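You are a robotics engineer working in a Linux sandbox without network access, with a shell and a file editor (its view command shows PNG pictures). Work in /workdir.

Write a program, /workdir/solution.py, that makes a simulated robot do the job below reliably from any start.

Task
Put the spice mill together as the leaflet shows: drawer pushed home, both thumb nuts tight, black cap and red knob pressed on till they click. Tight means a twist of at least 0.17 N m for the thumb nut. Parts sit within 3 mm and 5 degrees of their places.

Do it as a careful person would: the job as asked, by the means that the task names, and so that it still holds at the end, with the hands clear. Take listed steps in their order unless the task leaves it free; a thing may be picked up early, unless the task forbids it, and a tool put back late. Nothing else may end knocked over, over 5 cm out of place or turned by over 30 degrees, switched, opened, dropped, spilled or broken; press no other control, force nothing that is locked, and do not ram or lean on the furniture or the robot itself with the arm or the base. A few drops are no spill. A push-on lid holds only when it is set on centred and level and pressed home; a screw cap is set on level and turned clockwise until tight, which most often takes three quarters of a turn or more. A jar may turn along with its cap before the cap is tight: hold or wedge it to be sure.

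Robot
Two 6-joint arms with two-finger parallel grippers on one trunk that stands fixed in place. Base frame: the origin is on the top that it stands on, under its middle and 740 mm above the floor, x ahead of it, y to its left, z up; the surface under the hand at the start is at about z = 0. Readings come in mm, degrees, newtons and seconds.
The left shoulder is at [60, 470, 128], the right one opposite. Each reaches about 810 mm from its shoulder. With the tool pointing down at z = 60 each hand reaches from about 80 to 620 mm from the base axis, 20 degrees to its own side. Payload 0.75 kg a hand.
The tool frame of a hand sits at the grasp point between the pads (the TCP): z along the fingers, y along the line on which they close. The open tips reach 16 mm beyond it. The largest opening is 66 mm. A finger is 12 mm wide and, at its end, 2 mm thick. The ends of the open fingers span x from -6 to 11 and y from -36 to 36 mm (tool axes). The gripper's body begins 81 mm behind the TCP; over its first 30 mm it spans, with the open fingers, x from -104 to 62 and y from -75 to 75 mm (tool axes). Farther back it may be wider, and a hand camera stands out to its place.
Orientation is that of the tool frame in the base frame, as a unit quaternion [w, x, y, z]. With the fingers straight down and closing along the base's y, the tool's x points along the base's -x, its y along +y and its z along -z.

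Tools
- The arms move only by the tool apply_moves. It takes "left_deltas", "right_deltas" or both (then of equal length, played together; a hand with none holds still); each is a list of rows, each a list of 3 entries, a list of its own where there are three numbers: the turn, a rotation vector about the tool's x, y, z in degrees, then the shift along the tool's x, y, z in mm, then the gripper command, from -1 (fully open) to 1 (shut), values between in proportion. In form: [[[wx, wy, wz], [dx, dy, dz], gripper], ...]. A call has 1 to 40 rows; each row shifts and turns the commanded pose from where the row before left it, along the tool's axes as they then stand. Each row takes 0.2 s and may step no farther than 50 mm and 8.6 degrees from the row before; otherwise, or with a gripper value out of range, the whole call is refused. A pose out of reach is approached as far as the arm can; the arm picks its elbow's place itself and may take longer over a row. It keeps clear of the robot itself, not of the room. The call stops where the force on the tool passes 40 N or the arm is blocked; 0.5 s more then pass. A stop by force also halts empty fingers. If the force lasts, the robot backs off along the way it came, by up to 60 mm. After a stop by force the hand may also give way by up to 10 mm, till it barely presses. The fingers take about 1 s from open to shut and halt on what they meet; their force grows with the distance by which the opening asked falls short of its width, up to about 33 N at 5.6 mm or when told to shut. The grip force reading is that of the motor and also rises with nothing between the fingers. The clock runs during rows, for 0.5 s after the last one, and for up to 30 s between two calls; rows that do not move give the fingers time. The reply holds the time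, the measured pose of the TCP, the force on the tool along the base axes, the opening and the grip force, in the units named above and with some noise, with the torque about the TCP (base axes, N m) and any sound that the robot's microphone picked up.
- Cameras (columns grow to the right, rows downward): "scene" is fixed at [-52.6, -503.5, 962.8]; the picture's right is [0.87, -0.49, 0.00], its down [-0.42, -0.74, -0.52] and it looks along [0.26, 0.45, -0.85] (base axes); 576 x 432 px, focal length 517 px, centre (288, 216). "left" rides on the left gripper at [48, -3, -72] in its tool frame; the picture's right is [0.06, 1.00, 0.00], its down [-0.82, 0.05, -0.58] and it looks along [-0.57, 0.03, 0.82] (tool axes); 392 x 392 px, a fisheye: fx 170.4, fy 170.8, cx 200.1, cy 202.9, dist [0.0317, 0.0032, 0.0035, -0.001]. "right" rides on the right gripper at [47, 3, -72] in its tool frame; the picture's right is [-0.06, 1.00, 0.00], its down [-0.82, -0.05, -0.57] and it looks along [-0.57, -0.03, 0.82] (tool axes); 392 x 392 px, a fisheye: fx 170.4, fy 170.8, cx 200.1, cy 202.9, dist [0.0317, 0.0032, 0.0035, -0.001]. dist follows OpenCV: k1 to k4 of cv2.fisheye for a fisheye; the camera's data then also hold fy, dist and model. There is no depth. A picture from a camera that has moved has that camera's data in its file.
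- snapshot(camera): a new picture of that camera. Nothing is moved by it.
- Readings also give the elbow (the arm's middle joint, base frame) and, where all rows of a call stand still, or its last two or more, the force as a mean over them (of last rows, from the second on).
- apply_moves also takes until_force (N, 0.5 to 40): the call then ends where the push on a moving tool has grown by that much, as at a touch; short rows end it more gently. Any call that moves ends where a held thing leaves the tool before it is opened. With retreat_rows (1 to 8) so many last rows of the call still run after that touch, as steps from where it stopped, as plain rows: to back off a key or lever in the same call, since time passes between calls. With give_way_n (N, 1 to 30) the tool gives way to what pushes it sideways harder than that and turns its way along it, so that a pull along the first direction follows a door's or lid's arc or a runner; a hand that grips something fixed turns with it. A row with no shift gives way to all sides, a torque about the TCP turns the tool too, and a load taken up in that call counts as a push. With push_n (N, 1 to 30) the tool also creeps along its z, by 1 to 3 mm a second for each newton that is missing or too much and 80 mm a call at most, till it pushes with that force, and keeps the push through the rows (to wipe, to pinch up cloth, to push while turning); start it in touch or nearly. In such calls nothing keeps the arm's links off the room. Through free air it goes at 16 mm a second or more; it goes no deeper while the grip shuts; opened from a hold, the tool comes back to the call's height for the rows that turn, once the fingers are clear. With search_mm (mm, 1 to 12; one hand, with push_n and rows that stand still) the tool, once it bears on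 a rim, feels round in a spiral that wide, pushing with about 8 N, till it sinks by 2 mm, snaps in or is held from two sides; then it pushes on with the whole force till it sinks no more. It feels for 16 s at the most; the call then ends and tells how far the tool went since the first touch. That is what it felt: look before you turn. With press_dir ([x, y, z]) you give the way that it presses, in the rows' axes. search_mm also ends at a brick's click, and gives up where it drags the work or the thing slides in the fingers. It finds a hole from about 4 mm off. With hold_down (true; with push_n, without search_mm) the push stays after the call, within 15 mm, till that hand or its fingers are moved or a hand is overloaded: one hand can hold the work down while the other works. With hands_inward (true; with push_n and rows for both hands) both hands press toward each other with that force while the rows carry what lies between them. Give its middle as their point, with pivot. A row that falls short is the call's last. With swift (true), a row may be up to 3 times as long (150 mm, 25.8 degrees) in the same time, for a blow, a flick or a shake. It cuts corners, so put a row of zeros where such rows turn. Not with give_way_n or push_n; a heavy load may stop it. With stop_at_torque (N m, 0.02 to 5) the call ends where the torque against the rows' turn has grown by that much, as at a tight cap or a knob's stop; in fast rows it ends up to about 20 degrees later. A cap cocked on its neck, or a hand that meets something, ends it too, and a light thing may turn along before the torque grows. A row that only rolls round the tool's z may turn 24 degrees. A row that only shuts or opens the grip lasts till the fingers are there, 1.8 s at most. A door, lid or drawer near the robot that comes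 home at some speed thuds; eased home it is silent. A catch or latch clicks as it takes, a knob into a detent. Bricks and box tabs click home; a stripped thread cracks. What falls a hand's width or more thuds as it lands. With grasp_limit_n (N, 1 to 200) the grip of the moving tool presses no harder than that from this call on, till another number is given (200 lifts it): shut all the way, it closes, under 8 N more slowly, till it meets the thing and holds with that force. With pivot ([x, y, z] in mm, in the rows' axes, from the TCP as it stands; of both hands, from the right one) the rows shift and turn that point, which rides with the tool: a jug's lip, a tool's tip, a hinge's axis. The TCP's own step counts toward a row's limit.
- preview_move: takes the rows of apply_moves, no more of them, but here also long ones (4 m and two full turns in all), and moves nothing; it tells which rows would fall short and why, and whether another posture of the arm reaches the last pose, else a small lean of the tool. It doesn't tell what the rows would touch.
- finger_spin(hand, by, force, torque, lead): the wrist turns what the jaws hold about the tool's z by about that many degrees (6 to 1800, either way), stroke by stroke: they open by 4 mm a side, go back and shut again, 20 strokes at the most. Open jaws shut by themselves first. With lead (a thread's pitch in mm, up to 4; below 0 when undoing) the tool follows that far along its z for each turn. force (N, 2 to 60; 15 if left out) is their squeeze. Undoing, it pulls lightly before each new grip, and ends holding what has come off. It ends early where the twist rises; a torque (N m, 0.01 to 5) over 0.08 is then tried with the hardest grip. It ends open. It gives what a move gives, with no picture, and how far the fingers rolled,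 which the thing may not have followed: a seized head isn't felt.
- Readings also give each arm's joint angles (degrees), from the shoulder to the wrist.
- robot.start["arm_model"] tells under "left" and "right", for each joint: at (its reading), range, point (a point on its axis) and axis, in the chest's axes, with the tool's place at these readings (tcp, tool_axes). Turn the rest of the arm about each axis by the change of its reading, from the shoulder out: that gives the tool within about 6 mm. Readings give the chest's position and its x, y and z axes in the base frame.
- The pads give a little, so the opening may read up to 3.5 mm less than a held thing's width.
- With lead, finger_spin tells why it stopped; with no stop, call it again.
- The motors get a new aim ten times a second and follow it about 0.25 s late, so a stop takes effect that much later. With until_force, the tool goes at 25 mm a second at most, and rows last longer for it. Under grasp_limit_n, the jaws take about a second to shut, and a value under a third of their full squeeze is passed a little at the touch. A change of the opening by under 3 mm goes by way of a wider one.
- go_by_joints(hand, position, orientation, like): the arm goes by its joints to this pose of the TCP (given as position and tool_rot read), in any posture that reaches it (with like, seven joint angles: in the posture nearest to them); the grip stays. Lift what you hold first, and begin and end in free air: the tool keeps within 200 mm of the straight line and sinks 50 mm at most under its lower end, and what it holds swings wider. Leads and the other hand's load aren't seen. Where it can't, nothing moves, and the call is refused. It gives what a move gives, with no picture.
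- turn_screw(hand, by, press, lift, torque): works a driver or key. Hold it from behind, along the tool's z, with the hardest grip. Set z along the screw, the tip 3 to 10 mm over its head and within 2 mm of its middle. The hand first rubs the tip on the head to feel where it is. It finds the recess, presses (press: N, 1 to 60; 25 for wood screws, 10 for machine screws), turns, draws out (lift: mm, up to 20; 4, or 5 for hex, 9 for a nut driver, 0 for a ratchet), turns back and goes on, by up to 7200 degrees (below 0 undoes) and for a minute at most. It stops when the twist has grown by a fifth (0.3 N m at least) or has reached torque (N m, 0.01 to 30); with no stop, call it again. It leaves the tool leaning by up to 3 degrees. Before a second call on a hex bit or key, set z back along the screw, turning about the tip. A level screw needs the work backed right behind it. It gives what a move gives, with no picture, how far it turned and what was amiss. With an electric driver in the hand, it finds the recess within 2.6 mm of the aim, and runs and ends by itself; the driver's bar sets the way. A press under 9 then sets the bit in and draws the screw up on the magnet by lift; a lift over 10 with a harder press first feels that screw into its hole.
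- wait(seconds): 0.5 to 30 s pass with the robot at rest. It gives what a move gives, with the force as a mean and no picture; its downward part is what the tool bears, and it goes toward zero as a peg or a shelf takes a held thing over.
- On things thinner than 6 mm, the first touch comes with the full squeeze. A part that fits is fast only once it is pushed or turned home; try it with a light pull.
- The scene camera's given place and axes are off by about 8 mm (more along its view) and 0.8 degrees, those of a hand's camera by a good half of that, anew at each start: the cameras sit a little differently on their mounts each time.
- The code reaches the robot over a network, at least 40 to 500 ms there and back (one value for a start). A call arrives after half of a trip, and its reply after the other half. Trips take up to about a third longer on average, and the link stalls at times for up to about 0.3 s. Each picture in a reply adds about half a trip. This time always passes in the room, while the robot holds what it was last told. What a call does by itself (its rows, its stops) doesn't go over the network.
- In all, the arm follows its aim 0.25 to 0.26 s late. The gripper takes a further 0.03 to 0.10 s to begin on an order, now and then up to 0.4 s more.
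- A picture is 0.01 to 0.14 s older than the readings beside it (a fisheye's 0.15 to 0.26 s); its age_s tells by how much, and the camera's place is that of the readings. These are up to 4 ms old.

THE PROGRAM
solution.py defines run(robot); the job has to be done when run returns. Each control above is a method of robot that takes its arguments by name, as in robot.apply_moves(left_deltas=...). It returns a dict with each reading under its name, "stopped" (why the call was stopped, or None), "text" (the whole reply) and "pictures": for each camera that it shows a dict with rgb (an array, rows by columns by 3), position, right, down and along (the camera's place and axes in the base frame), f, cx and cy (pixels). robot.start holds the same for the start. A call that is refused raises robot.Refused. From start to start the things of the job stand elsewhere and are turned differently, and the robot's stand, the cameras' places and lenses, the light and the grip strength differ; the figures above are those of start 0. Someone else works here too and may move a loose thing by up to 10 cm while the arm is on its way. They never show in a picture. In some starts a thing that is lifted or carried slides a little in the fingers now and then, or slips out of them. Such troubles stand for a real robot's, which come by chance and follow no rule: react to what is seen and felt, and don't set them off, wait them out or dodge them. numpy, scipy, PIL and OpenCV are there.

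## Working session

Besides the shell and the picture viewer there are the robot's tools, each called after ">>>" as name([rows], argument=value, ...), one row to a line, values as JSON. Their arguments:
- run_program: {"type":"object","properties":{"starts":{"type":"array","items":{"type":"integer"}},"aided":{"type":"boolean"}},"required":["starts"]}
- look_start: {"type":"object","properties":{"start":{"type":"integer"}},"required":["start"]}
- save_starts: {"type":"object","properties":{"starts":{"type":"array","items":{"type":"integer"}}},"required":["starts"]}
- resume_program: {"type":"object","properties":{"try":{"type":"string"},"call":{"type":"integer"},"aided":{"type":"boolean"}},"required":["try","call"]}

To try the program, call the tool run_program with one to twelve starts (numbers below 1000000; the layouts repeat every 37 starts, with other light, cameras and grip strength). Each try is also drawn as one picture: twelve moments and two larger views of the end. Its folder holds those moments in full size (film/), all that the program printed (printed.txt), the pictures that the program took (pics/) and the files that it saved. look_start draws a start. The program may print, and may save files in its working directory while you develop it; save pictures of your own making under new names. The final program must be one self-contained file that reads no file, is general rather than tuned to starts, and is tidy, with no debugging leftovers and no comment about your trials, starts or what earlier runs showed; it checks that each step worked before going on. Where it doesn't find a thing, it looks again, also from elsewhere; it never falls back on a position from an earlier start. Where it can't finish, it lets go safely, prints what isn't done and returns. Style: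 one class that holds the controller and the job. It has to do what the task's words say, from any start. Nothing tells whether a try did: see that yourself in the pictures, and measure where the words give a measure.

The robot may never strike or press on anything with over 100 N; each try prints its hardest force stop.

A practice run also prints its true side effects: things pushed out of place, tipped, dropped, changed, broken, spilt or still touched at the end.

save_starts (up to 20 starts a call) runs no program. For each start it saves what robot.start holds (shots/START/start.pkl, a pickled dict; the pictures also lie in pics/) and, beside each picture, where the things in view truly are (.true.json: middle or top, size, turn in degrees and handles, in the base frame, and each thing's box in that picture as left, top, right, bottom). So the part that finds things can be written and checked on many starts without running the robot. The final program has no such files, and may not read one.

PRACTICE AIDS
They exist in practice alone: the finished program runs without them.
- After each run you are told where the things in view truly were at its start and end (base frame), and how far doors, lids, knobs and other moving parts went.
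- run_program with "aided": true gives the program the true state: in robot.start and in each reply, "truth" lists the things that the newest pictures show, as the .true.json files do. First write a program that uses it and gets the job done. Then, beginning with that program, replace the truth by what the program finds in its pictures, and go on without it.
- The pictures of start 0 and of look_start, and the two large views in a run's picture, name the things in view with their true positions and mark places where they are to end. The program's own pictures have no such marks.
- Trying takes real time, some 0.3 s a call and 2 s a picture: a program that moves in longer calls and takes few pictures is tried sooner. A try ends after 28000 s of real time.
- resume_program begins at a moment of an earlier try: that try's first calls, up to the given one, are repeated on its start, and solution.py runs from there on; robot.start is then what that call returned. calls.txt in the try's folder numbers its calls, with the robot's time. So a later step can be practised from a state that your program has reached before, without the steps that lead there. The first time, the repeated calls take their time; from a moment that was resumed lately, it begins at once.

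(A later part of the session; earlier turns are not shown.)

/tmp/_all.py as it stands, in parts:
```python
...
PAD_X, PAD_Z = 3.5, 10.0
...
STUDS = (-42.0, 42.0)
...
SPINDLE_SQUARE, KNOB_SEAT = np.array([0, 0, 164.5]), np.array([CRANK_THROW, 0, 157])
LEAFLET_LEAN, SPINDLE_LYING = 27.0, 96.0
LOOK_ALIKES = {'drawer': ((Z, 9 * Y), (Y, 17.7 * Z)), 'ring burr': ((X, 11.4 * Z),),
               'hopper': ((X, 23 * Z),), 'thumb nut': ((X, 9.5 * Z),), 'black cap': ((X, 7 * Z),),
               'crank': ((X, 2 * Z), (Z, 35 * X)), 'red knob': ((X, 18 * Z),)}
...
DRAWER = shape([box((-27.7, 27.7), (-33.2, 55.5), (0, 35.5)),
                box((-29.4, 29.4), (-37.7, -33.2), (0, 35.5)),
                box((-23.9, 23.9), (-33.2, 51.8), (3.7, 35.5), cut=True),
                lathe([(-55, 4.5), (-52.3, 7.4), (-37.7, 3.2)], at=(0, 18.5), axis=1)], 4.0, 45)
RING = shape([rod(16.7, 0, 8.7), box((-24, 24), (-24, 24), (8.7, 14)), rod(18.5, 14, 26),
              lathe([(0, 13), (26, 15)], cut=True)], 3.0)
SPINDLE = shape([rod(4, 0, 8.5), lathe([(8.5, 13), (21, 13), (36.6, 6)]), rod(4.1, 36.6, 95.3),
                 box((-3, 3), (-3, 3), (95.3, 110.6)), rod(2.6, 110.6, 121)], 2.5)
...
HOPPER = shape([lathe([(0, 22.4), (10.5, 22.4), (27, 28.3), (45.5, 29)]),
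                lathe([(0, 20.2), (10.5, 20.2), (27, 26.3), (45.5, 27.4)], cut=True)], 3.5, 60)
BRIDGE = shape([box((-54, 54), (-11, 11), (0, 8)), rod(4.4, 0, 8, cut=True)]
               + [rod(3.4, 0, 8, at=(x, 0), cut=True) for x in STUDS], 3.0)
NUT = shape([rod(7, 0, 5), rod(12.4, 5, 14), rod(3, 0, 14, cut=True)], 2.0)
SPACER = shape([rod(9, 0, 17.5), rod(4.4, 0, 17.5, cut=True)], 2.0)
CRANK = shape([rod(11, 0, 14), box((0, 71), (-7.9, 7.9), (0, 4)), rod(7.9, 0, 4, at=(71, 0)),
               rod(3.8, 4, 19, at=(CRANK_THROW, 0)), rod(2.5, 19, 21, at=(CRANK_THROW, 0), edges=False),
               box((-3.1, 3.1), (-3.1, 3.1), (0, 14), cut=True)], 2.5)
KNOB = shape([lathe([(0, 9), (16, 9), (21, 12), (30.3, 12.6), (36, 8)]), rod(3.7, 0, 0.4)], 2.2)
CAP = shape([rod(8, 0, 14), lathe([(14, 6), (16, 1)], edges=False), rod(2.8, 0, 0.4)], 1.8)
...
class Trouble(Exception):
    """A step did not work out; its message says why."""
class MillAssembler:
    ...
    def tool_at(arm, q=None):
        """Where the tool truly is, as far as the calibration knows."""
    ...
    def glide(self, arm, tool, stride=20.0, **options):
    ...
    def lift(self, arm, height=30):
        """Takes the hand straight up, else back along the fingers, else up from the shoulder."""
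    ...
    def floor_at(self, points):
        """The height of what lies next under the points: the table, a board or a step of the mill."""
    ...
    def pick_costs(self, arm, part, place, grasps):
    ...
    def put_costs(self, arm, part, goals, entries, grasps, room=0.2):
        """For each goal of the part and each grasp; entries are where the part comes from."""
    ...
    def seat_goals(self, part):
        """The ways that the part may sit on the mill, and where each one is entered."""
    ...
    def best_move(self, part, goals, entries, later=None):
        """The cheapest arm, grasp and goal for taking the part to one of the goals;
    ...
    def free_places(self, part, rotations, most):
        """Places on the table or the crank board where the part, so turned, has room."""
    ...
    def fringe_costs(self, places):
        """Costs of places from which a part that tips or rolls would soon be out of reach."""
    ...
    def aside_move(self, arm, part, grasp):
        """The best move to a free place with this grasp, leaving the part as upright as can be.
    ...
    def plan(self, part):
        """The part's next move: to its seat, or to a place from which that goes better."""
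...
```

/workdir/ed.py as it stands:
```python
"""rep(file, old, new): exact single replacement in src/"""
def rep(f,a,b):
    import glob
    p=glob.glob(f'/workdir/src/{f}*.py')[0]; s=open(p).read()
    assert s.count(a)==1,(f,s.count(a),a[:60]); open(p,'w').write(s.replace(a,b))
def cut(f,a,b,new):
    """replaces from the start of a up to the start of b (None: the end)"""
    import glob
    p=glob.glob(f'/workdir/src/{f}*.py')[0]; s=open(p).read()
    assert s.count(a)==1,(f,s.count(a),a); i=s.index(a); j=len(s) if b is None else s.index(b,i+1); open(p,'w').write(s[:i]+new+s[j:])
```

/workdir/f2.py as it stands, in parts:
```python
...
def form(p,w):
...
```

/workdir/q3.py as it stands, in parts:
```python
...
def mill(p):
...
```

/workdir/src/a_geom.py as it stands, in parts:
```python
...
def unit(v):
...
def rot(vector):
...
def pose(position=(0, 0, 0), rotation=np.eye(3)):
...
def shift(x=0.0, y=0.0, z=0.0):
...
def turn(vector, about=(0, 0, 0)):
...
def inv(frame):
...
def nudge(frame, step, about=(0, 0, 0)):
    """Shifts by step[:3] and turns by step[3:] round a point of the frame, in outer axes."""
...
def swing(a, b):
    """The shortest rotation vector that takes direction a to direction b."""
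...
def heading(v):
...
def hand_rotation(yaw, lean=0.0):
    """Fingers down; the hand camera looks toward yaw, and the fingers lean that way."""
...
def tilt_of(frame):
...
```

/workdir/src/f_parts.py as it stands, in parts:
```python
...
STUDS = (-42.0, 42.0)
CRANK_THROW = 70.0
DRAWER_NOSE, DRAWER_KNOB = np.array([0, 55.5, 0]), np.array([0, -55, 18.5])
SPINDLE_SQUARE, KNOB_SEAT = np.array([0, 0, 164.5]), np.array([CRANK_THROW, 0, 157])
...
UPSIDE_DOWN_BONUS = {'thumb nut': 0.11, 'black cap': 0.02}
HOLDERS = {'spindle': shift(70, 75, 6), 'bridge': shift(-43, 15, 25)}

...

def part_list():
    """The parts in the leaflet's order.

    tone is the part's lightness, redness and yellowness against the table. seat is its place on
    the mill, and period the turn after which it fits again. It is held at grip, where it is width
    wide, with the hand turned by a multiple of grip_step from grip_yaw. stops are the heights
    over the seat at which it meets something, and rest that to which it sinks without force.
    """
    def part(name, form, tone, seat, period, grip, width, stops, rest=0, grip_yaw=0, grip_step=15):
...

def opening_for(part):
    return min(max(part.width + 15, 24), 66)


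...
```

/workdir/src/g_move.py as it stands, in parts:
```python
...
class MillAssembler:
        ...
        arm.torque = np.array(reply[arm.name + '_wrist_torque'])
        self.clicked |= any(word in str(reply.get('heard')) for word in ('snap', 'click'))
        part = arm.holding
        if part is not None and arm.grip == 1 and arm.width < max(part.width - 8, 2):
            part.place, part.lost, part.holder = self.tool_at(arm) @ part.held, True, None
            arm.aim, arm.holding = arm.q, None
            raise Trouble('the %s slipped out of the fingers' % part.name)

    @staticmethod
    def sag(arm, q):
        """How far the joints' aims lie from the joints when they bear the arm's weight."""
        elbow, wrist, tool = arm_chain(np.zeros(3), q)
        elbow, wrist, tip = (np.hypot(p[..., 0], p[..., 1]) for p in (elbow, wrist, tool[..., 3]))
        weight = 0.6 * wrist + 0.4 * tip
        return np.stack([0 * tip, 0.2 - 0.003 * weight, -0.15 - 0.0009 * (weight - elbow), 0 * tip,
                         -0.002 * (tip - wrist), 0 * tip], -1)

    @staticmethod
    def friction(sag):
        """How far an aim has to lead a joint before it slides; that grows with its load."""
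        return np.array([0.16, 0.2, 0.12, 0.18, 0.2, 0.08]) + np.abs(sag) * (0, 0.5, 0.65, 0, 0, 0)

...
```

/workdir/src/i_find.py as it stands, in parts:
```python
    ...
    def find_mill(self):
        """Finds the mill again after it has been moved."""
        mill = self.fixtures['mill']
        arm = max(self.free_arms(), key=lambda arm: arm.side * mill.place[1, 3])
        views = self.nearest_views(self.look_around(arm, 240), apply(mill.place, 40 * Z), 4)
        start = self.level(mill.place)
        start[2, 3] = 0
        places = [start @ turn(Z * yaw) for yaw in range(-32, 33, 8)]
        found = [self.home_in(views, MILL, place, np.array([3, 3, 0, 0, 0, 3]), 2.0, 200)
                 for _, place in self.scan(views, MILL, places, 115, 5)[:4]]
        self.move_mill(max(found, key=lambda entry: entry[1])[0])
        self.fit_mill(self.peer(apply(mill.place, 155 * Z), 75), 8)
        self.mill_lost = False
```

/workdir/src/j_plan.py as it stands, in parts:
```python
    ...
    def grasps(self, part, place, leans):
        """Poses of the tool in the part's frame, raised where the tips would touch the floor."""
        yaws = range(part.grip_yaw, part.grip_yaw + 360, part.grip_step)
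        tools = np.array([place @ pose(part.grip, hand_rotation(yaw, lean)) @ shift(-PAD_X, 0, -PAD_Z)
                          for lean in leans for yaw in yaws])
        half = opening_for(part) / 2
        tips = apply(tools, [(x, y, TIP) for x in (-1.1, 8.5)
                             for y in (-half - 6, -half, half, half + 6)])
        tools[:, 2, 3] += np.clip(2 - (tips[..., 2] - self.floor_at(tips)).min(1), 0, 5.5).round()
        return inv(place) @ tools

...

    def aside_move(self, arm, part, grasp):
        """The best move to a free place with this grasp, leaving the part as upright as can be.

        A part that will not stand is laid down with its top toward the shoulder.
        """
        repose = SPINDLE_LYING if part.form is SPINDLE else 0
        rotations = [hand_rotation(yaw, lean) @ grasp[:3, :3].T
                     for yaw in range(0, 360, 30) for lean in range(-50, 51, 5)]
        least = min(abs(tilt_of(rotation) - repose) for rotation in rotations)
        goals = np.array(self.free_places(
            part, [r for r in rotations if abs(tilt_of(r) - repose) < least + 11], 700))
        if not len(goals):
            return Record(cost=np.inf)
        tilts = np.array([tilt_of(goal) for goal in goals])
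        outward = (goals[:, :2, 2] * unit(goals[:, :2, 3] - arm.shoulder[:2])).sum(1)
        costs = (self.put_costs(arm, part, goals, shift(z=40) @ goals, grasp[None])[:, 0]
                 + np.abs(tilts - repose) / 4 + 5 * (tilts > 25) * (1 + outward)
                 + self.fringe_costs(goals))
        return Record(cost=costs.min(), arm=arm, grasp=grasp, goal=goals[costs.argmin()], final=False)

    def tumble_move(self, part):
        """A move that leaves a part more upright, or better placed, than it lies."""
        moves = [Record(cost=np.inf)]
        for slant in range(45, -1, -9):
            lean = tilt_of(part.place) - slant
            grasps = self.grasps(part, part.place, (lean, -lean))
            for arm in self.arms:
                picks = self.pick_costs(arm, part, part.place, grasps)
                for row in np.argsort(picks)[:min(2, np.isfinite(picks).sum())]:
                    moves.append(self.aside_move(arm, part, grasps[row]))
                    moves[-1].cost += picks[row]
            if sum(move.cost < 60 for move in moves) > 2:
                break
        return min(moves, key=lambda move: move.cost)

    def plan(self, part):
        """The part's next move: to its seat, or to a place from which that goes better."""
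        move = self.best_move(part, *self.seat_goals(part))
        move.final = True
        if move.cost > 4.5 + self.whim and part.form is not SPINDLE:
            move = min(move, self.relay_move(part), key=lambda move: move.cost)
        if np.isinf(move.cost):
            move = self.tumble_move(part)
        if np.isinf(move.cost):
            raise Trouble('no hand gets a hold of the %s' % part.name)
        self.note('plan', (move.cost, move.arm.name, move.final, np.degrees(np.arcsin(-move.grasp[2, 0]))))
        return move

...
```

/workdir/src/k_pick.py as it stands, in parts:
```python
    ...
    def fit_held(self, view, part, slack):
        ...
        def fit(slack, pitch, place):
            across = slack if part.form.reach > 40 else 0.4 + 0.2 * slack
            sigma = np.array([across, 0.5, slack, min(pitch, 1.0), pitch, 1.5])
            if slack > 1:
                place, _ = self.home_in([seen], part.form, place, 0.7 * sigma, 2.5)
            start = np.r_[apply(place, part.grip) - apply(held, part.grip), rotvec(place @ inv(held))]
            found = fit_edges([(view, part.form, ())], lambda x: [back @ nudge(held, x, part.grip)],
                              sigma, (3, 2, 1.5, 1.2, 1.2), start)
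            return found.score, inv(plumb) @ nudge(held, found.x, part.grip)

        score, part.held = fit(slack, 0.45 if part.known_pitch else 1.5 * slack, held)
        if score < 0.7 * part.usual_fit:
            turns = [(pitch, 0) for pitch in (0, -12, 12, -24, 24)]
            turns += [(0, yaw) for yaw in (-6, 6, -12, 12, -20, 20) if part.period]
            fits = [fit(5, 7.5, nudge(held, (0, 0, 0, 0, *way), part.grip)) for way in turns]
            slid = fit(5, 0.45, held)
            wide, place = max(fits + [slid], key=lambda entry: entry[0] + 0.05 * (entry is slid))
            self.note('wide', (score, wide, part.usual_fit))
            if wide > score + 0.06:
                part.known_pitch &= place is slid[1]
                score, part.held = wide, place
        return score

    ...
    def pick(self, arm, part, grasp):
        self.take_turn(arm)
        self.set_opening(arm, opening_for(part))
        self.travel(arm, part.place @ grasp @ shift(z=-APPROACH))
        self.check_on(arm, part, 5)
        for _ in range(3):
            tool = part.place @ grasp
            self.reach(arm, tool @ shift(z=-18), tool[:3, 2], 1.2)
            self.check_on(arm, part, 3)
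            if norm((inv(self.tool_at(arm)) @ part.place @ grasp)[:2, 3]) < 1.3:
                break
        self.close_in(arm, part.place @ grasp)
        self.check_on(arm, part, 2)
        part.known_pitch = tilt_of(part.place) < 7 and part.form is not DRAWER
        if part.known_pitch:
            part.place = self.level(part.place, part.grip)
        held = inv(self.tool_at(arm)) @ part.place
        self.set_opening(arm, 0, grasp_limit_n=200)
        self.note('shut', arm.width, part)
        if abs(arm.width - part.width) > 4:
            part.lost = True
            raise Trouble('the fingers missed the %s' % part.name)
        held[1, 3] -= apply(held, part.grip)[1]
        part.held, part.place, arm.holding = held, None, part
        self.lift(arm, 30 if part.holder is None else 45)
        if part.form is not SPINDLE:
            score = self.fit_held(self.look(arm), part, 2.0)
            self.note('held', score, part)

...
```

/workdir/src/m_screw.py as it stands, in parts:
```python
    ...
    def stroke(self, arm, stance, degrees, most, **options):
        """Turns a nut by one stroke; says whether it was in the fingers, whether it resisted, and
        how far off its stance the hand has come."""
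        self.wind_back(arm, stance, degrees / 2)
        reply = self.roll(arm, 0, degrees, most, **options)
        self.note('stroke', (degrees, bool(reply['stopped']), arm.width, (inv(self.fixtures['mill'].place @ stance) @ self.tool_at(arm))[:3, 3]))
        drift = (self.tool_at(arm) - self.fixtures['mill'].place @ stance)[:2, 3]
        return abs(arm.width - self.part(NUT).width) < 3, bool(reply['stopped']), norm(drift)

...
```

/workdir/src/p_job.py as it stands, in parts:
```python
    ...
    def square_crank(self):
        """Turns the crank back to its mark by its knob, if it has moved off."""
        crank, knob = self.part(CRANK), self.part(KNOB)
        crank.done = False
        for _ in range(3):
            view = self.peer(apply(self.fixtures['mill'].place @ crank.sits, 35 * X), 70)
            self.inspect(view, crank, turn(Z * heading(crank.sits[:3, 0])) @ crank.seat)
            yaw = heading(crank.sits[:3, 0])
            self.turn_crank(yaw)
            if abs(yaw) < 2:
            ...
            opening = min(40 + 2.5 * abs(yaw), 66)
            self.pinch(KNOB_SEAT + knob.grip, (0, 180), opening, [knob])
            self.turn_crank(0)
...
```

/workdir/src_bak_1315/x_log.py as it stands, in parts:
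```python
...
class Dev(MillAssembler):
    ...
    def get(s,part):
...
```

View /workdir/v/a.png

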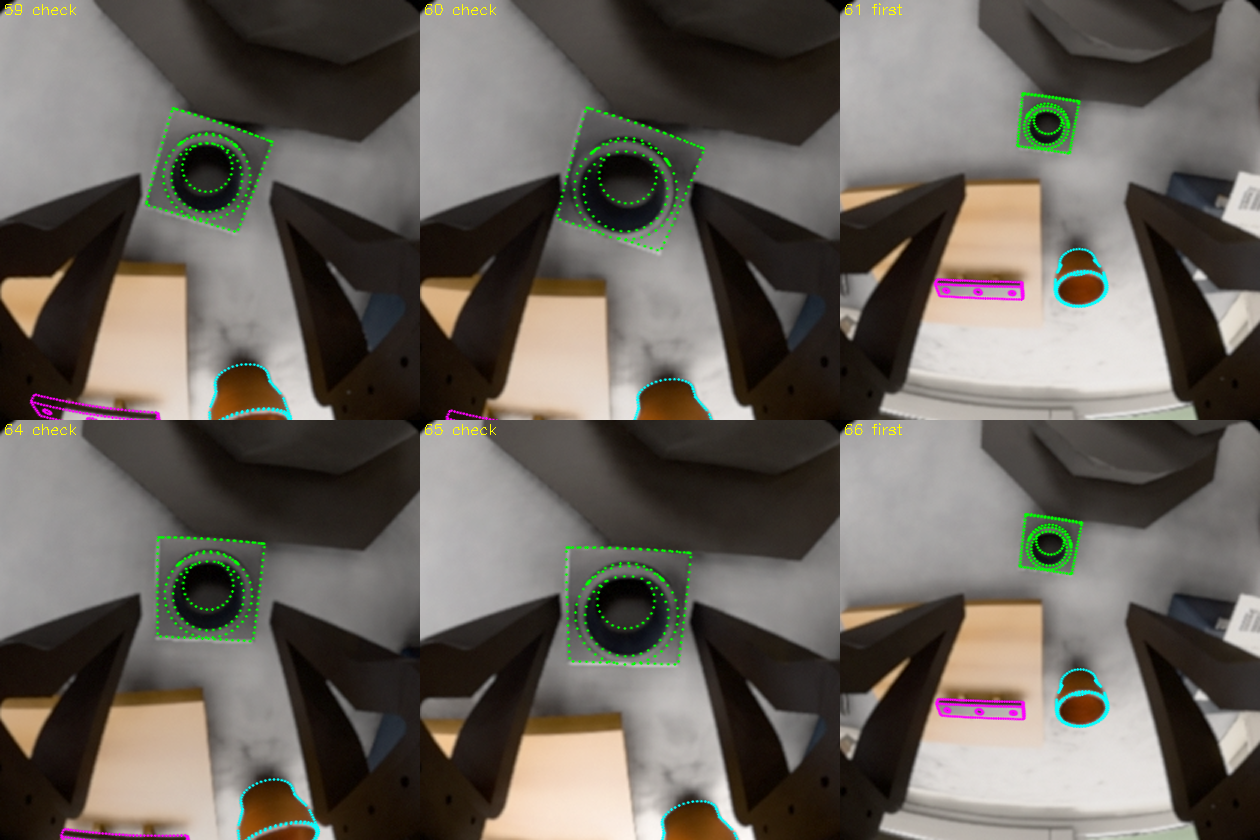

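```bash
cd /workdir && grep -n "part.grip\|\.width\|grip_yaw\|grip_step" src/[a-w]*.py | grep -v "arm.width\|view.width" | cut -c1-140 | wc -l; sed -n '/^def hand_rotation/,/^def /p' src/*.py | head -8; sed -n '/^def tilt_of/,+4p' src/a_geom.py; cat > /tmp/e.py <<'EOF'
from ed import *
cut('f_parts','def part_list():','    brass = ','''def hold(grip, width, yaws=range(0, 360, 15), frame=np.eye(3)):
    """A way to hold a part: at grip, where it is width wide, with the hand at one of the yaws
    round the z axis of frame."""
    return dict(grip=np.array(grip, float), width=width, yaws=yaws, frame=frame)


def other_holds(part):
    """Holds for a part that lies so that the usual one fails: by its flange, or end to end."""
    if part.form is RING:
        return [hold(11.4 * Z, 48, range(0, 360, 90))]
    if part.name not in END_TO_END or not 50 < tilt_of(part.place) < 130:
        return []
    length, rise = END_TO_END[part.name]
    up = unit(part.place[2, :3] * (1, 1, 0))
    return [hold(length / 2 * Z + rise * up, length, (0, 180), np.array([np.cross(Z, up), Z, up]).T)]


def part_list():
    """The parts in the leaflet's order.

    tone is the part's lightness, redness and yellowness against the table. seat is its place on
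    the mill, and period the turn after which it fits again. stops are the heights over the seat
    at which it meets something, and rest that to which it sinks without force.
    """
    def part(name, form, tone, seat, period, usual_hold, stops, rest=0):
        return Record(name=name, form=form, tone=tone, seat=shift(*seat), period=period,
                      usual_hold=usual_hold, stops=stops, rest=rest, holder=HOLDERS.get(name),
                      flips=[turn(180 * axis, about) for axis, about in LOOK_ALIKES.get(name, ())],
                      clicks=form is KNOB or form is CAP, place=None, held=None, move=None,
                      blanks=[], rise=0, known_pitch=False, lost=False, seated=False, done=False,
                      **usual_hold)

''')
cut('f_parts','    brass = ','def opening_for','''    brass, by_rim = (0.8, 0.09, 0.55), hold(9.5 * Z, NUT_WIDTH)
    return [
        part('drawer', DRAWER, (0.88, 0.12, 0.24), (0, -19.5, 15), 360,
             hold((0, -14, 25), 55.4, (90,)), ()),
        part('ring burr', RING, (0.72, 0.01, 0), (0, 0, 67), 90, hold(25.5 * Z, 37), (50, 14)),
        part('spindle', SPINDLE, (0.5, 0.09, 0.2), (0, 0, 56.5), 90, hold(88 * Z, 8.2), (35.5,)),
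        part('hopper', HOPPER, (0.45, 0.27, 0.45), (0, 0, 81), 0, hold(38 * Z, 57.5), (97.5, 12)),
        part('bridge', BRIDGE, (0.47, 0.01, 0), (0, 0, 127.5), 180, hold(4 * Z, 22, (0, 180)),
             (50, 20.5)),
        part('thumb nut', NUT, brass, (STUDS[0], 0, 135.5), 0, by_rim, (12.5,), 5.5),
        part('thumb nut', NUT, brass, (STUDS[1], 0, 135.5), 0, by_rim, (12.5,), 5.5),
        part('spacer', SPACER, (1.3, 0.01, 0), (0, 0, 135.5), 0, hold(11 * Z, 18), (42,)),
        part('crank', CRANK, (0.9, 0.01, 0), (0, 0, 153), 360, hold(11 * Z, 22), (24.5,)),
        part('red knob', KNOB, (0.67, 0.5, 0.18), KNOB_SEAT, 0, hold(26 * Z, 24.6), (17,), 3),
        part('black cap', CAP, (0.42, 0.01, 0), (0, 0, 167.5), 0, hold(9 * Z, 16), (10,), 3)]


''')
rep('f_parts','CRANK_THROW = 70.0\n','CRANK_THROW, NUT_WIDTH = 70.0, 24.6\n')
rep('f_parts',"HOLDERS = {","""END_TO_END = {'drawer': (35.5, 23), 'bridge': (8, 5), 'thumb nut': (14, 0), 'spacer': (17.5, 3),
              'crank': (14, 4), 'red knob': (36, 0), 'black cap': (15.5, 0)}
HOLDERS = {""")
rep('m_screw','self.part(NUT).width','NUT_WIDTH')
rep('p_job','KNOB_SEAT + knob.grip',"KNOB_SEAT + knob.usual_hold['grip']")
rep('j_plan','''        yaws = range(part.grip_yaw, part.grip_yaw + 360, part.grip_step)
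        tools = np.array([place @ pose(part.grip, hand_rotation(yaw, lean)) @ shift(-PAD_X, 0, -PAD_Z)
                          for lean in leans for yaw in yaws])
''','''        tools = np.array([place @ pose(part.grip, part.frame @ hand_rotation(yaw, lean))
                          for lean in leans for yaw in part.yaws]) @ shift(-PAD_X, 0, -PAD_Z)
''')
rep('j_plan','self.floor_at(tips)).min(1), 0, 5.5).round()','self.floor_at(tips)).min(1), part.rise, 5.5).round()')
cut('j_plan','    def aside_move(self','    def plan(self','''    def aside_move(self, arm, part, grasp):
        """The best move to a free place with this grasp, leaving the part as upright as can be.

        A part that will not stand is laid down with its top toward the shoulder.
        """
        repose = SPINDLE_LYING if part.form is SPINDLE else 0
        slants = ([rot(X * side) for side in (-45, -35, -25, 0, 25, 35, 45)] if abs(grasp[2, 1]) > 0.7
                  else [rot(Y * lean) for lean in range(-50, 51, 5)])
        rotations = np.array([hand_rotation(yaw, 0) @ slant @ grasp[:3, :3].T
                              for yaw in range(0, 360, 30) for slant in slants])
        odds = np.array([abs(tilt_of(rotation) - repose) for rotation in rotations])
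        for band in range(0, 40, 11):
            chosen = rotations[np.abs(odds - odds.min() - band - 5) < 5.5]
            goals = np.array(self.free_places(part, chosen, 700) if len(chosen) else [])
            if len(goals):
                tilts = np.array([tilt_of(goal) for goal in goals])
                outward = (goals[:, :2, 2] * unit(goals[:, :2, 3] - arm.shoulder[:2])).sum(1)
                costs = (self.put_costs(arm, part, goals, shift(z=40) @ goals, grasp[None])[:, 0]
                         + np.abs(tilts - repose) / 4 + 5 * (tilts > 25) * (1 + outward)
                         + self.fringe_costs(goals))
                if np.isfinite(costs.min()):
                    return Record(cost=costs.min(), arm=arm, grasp=grasp, goal=goals[costs.argmin()],
                                  final=False)
        return Record(cost=np.inf)

    def tumble_move(self, part):
        """A move that leaves a part more upright, or better placed, than it lies."""
        moves = [Record(cost=np.inf)]
        tilt = tilt_of(part.place[:3, :3] @ part.frame)
        for slant in range(45, -1, -9) if tilt > 45 else (0, 20, 40):
            grasps = self.grasps(part, part.place, (tilt - slant, slant - tilt))
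            for arm in self.arms:
                picks = self.pick_costs(arm, part, part.place, grasps)
                for row in np.argsort(picks)[:min(2, np.isfinite(picks).sum())]:
                    moves.append(self.aside_move(arm, part, grasps[row]))
                    moves[-1].cost += picks[row]
            if sum(move.cost < 60 for move in moves) > 2:
                break
        return min(moves, key=lambda move: move.cost)

''')
rep('j_plan','''        move = self.best_move(part, *self.seat_goals(part))
        move.final = True
''','''        vars(part).update(part.usual_hold)
        move = self.best_move(part, *self.seat_goals(part))
        move.final = True
''')
rep('j_plan','''        if np.isinf(move.cost):
            move = self.tumble_move(part)
        if np.isinf(move.cost):
            raise''','''        for way in [part.usual_hold] + other_holds(part):
            if np.isinf(move.cost):
                vars(part).update(way)
                move = self.tumble_move(part)
        if np.isinf(move.cost):
            part.lost = True
            raise''')
rep('k_pick','''        part.known_pitch = tilt_of(part.place) < 7 and part.form is not DRAWER
        if part.known_pitch:
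            part.place = self.level(part.place, part.grip)
        held = inv(self.tool_at(arm)) @ part.place
''','''        held = inv(self.tool_at(arm)) @ part.place
        part.known_pitch = tilt_of(part.place) < 7 and len(part.yaws) > 4
        if part.known_pitch:
            pitch = swing(held[:3, 2], self.tool_at(arm)[2, :3])[1]
            held = nudge(held, (0, 0, 0, 0, pitch * min(1, 20 / part.form.reach), 0), part.grip)
''')
rep('k_pick','''            part.lost = True
            raise Trouble('the fingers missed''','''            part.lost, part.rise = True, 2 * (arm.width > part.width)
            raise Trouble('the fingers missed''')
rep('k_pick','''    @staticmethod
    def level(place, about=0 * Z):
        """The place with its tilt taken out by a turn about one of its points."""
        return nudge(place, np.r_[0, 0, 0, swing(place[:3, 2], Z)], about)

''','')
rep('i_find','''        start = self.level(mill.place)
        start[2, 3] = 0
''','''        start = pose(mill.place[:3, 3] * (1, 1, 0), rot(Z * heading(mill.place[:3, 0])))
''')
rep('k_pick','min(pitch, 1.0), pitch, 1.5])','min(0.45 * pitch + 0.2, 0.7 * slack + 0.3), pitch, 1.5])')
rep('k_pick','''            turns = [(pitch, 0) for pitch in (0, -12, 12, -24, 24)]
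            turns += [(0, yaw) for yaw in (-6, 6, -12, 12, -20, 20) if part.period]
''','''            turns = [pitch * Y for pitch in (0, -12, 12, -24, 24)]
            turns += [size * axis for size in (-7, 7, -16, 16) for axis in (X, Z) if part.period]
''')
rep('k_pick','''        part.lost = True
        self.lift(arm, 40)
''','''        part.lost = True
        if abs(self.tool_at(arm)[2, 1]) > 0.3:
            self.glide(arm, self.tool_at(arm) @ shift(z=-30), 10)
        self.lift(arm, 40)
''')
EOF
PYTHONPATH=. python3 /tmp/e.py; python3 - <<'EOF'
from off import *
print(hand_rotation(30,20)-hand_rotation(30,0)@rot(Y*20), hand_rotation(30,20)-hand_rotation(30,0)@rot(-Y*20)); print([(p.name,round(p.form.reach)) for p in part_list()])
EOF
time python3 pl3.py
```

```text
19
def hand_rotation(yaw, lean=0.0):
    """Fingers down; the hand camera looks toward yaw, and the fingers lean that way."""
    return rot(Z * yaw) @ rot(-Y * lean) @ np.diag([-1.0, 1.0, -1.0])


def between(a, b, share):
def tilt_of(frame):
    return angle(frame[:3, 2], Z)
[[ 0.    0.    0.59]
 [ 0.    0.    0.34]
 [-0.68  0.    0.  ]] [[0. 0. 0.]
 [0. 0. 0.]
 [0. 0. 0.]]
[('drawer', 65), ('ring burr', 36), ('spindle', 63), ('hopper', 47), ('bridge', 55), ('thumb nut', 19), ('thumb nut', 19), ('spacer', 15), ('crank', 47), ('red knob', 25), ('black cap', 14)]
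0:0 drawer [445. 335.  33.] t89 low3.3 cost 20 left final False w0 lean 19/35 -> [163. 178.  46.] t55 1s
6:0 drawer [ 250. -203.   43.] t90 low4.0 cost 19 right final False w0 lean 0/45 -> [ 163. -218.   33.] t45 2s
0:4 bridge [354. 170.  10.] t47 low-1.0 NONE | left 12 gap -3.7 without -3.7 0s
10:4 bridge [336. -72.  15.] t72 low-10.3 NONE | left 1 gap -19.3 without -19.3 | right 12 gap -14.5 without -14.5 0s
6:4 bridge [269.  91.   7.] t72 low-18.0 NONE | left 12 gap -19.9 without -19.9 0s
0:10 black cap [369.  14.  12.] t75 low-9.9 cost 20 right final False w0 lean 29/35 -> [ 229. -185.   21.] t55 2s
1:3 hopper [141. 118.  28.] t78 low1.9 NONE | left 71 gap -0.8 without -0.8 | right 1 gap -16.6 without -16.6 1s
10:8 crank [309. -58.  22.] t96 low-4.1 NONE | left 2 gap -4.1 without -4.1 | right 4 gap -4.1 without -4.1 4s
10:2 spindle [ 132. -124.    2.] t93 low-8.3 NONE | left 55 gap -0.9 without -0.9 | right 62 gap -0.9 without -0.9 0s
3:2 spindle [347. 115.  15.] t89 low-7.0 NONE | left 50 gap -3.5 without -3.5 | right 43 gap -12.5 without -12.5 0s
6:2 spindle [241. 154.   4.] t97 low-6.1 NONE | left 64 gap -0.8 without -0.8 | right 12 gap -4.7 without -4.7 0s
9:2 spindle [130. 146.   3.] t96 low-5.6 NONE | left 60 gap -1.4 without -1.4 0s
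0:9 red knob [ 133. -323.   12.] t82 low0.5 cost 17 right final False w0 lean 21/50 -> [ 295. -152.   30.] t23 2s
1:10 black cap [299.  11.   9.] t177 low-9.0 NONE | left 223 gap -2.7 without -2.7 | right 223 gap -2.2 without -2.2 1s
real	0m21.943s
user	0m16.688s
sys	0m1.962s
```

```bash
cd /workdir && ls && wc -l src/*.py && cat mk.sh && cat n.sh
```

```text
__pycache__
b2.py
b_held.py
b_ins.py
b_nut.py
b_search.py
bench.py
c1.py
c2.py
cl.py
cov.py
d1.py
d2.py
d3.py
d4.py
d5.py
d6.py
d7.py
d8.py
d9.py
dev.py
dr.py
e1.pkl
e1.py
e2.py
ed.py
f1.py
f2.py
fake.py
fm.py
fr.py
fr2.py
fr3.py
h1.py
h2.py
h3.py
lay.py
m1.pkl
m1.py
mk.sh
mm.py
mont.py
mv.py
mv2.py
n.sh
off.py
p1.py
p2.py
p3.py
pics
pl.py
pl2.py
pl3.py
prof.py
q1.py
q2.py
q3.py
q4.py
r1.py
runs
sh.py
sh2.py
shots
sl.py
slides.py
solution.py
src
src_bak_1315
src_bak_1420
src_bak_1450
src_bak_1800
src_bak_1915
st.py
start0
t1.py
t_mill.py
t_rec.py
t_top.py
tab.py
tr.py
v
w1.py
w2.py
w3.py
z.py
z2.py
    95 src/a_geom.py
   132 src/b_shape.py
    39 src/c_arm.py
   192 src/d_vis.py
    76 src/e_hand.py
   121 src/f_parts.py
   333 src/g_move.py
   207 src/h_survey.py
   252 src/i_find.py
   192 src/j_plan.py
   192 src/k_pick.py
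   100 src/l_fit.py
   145 src/m_screw.py
    73 src/n_drawer.py
   173 src/p_job.py
    38 src/x1.py
    35 src/x10.py
    41 src/x2.py
    65 src/x3.py
    33 src/x4.py
    14 src/x5.py
    15 src/x6.py
    16 src/x7.py
     5 src/x8.py
     5 src/x9.py
    57 src/x_base.py
    95 src/x_log.py
  2741 total
#!/bin/bash
# mk.sh TAIL... : concatenates the final pieces and the given dev pieces
cd /workdir/src; cat [a-w]_*.py "$@" > ../solution.py; python3 -m py_compile ../solution.py
#!/bin/bash
# n.sh RUN [start] : notes without noise
cat /workdir/runs/$(printf %03d ${1%%.*})_start${2:-*}/notes.txt | grep -v '  reach' | sed -E 's/\| (left|right) joints allow[^/]*//; s/ \/ stopped in row.*//; s/; the commanded pose.*got//; s/; the commanded pose is now the measured one//; s/the force on the tool changed by as much as was asked/FORCE/; s/STOP None//; s/apply_moves //; s/, .press_dir.: \[[^]]*\]//; s/stopped in row ([0-9]+) \((left|right) hand\)/r\1/; s/  +/ /g' | grep -vE "^ call [0-9]+ \{[^}]*\} *$" | cut -c1-${W:-210}
```

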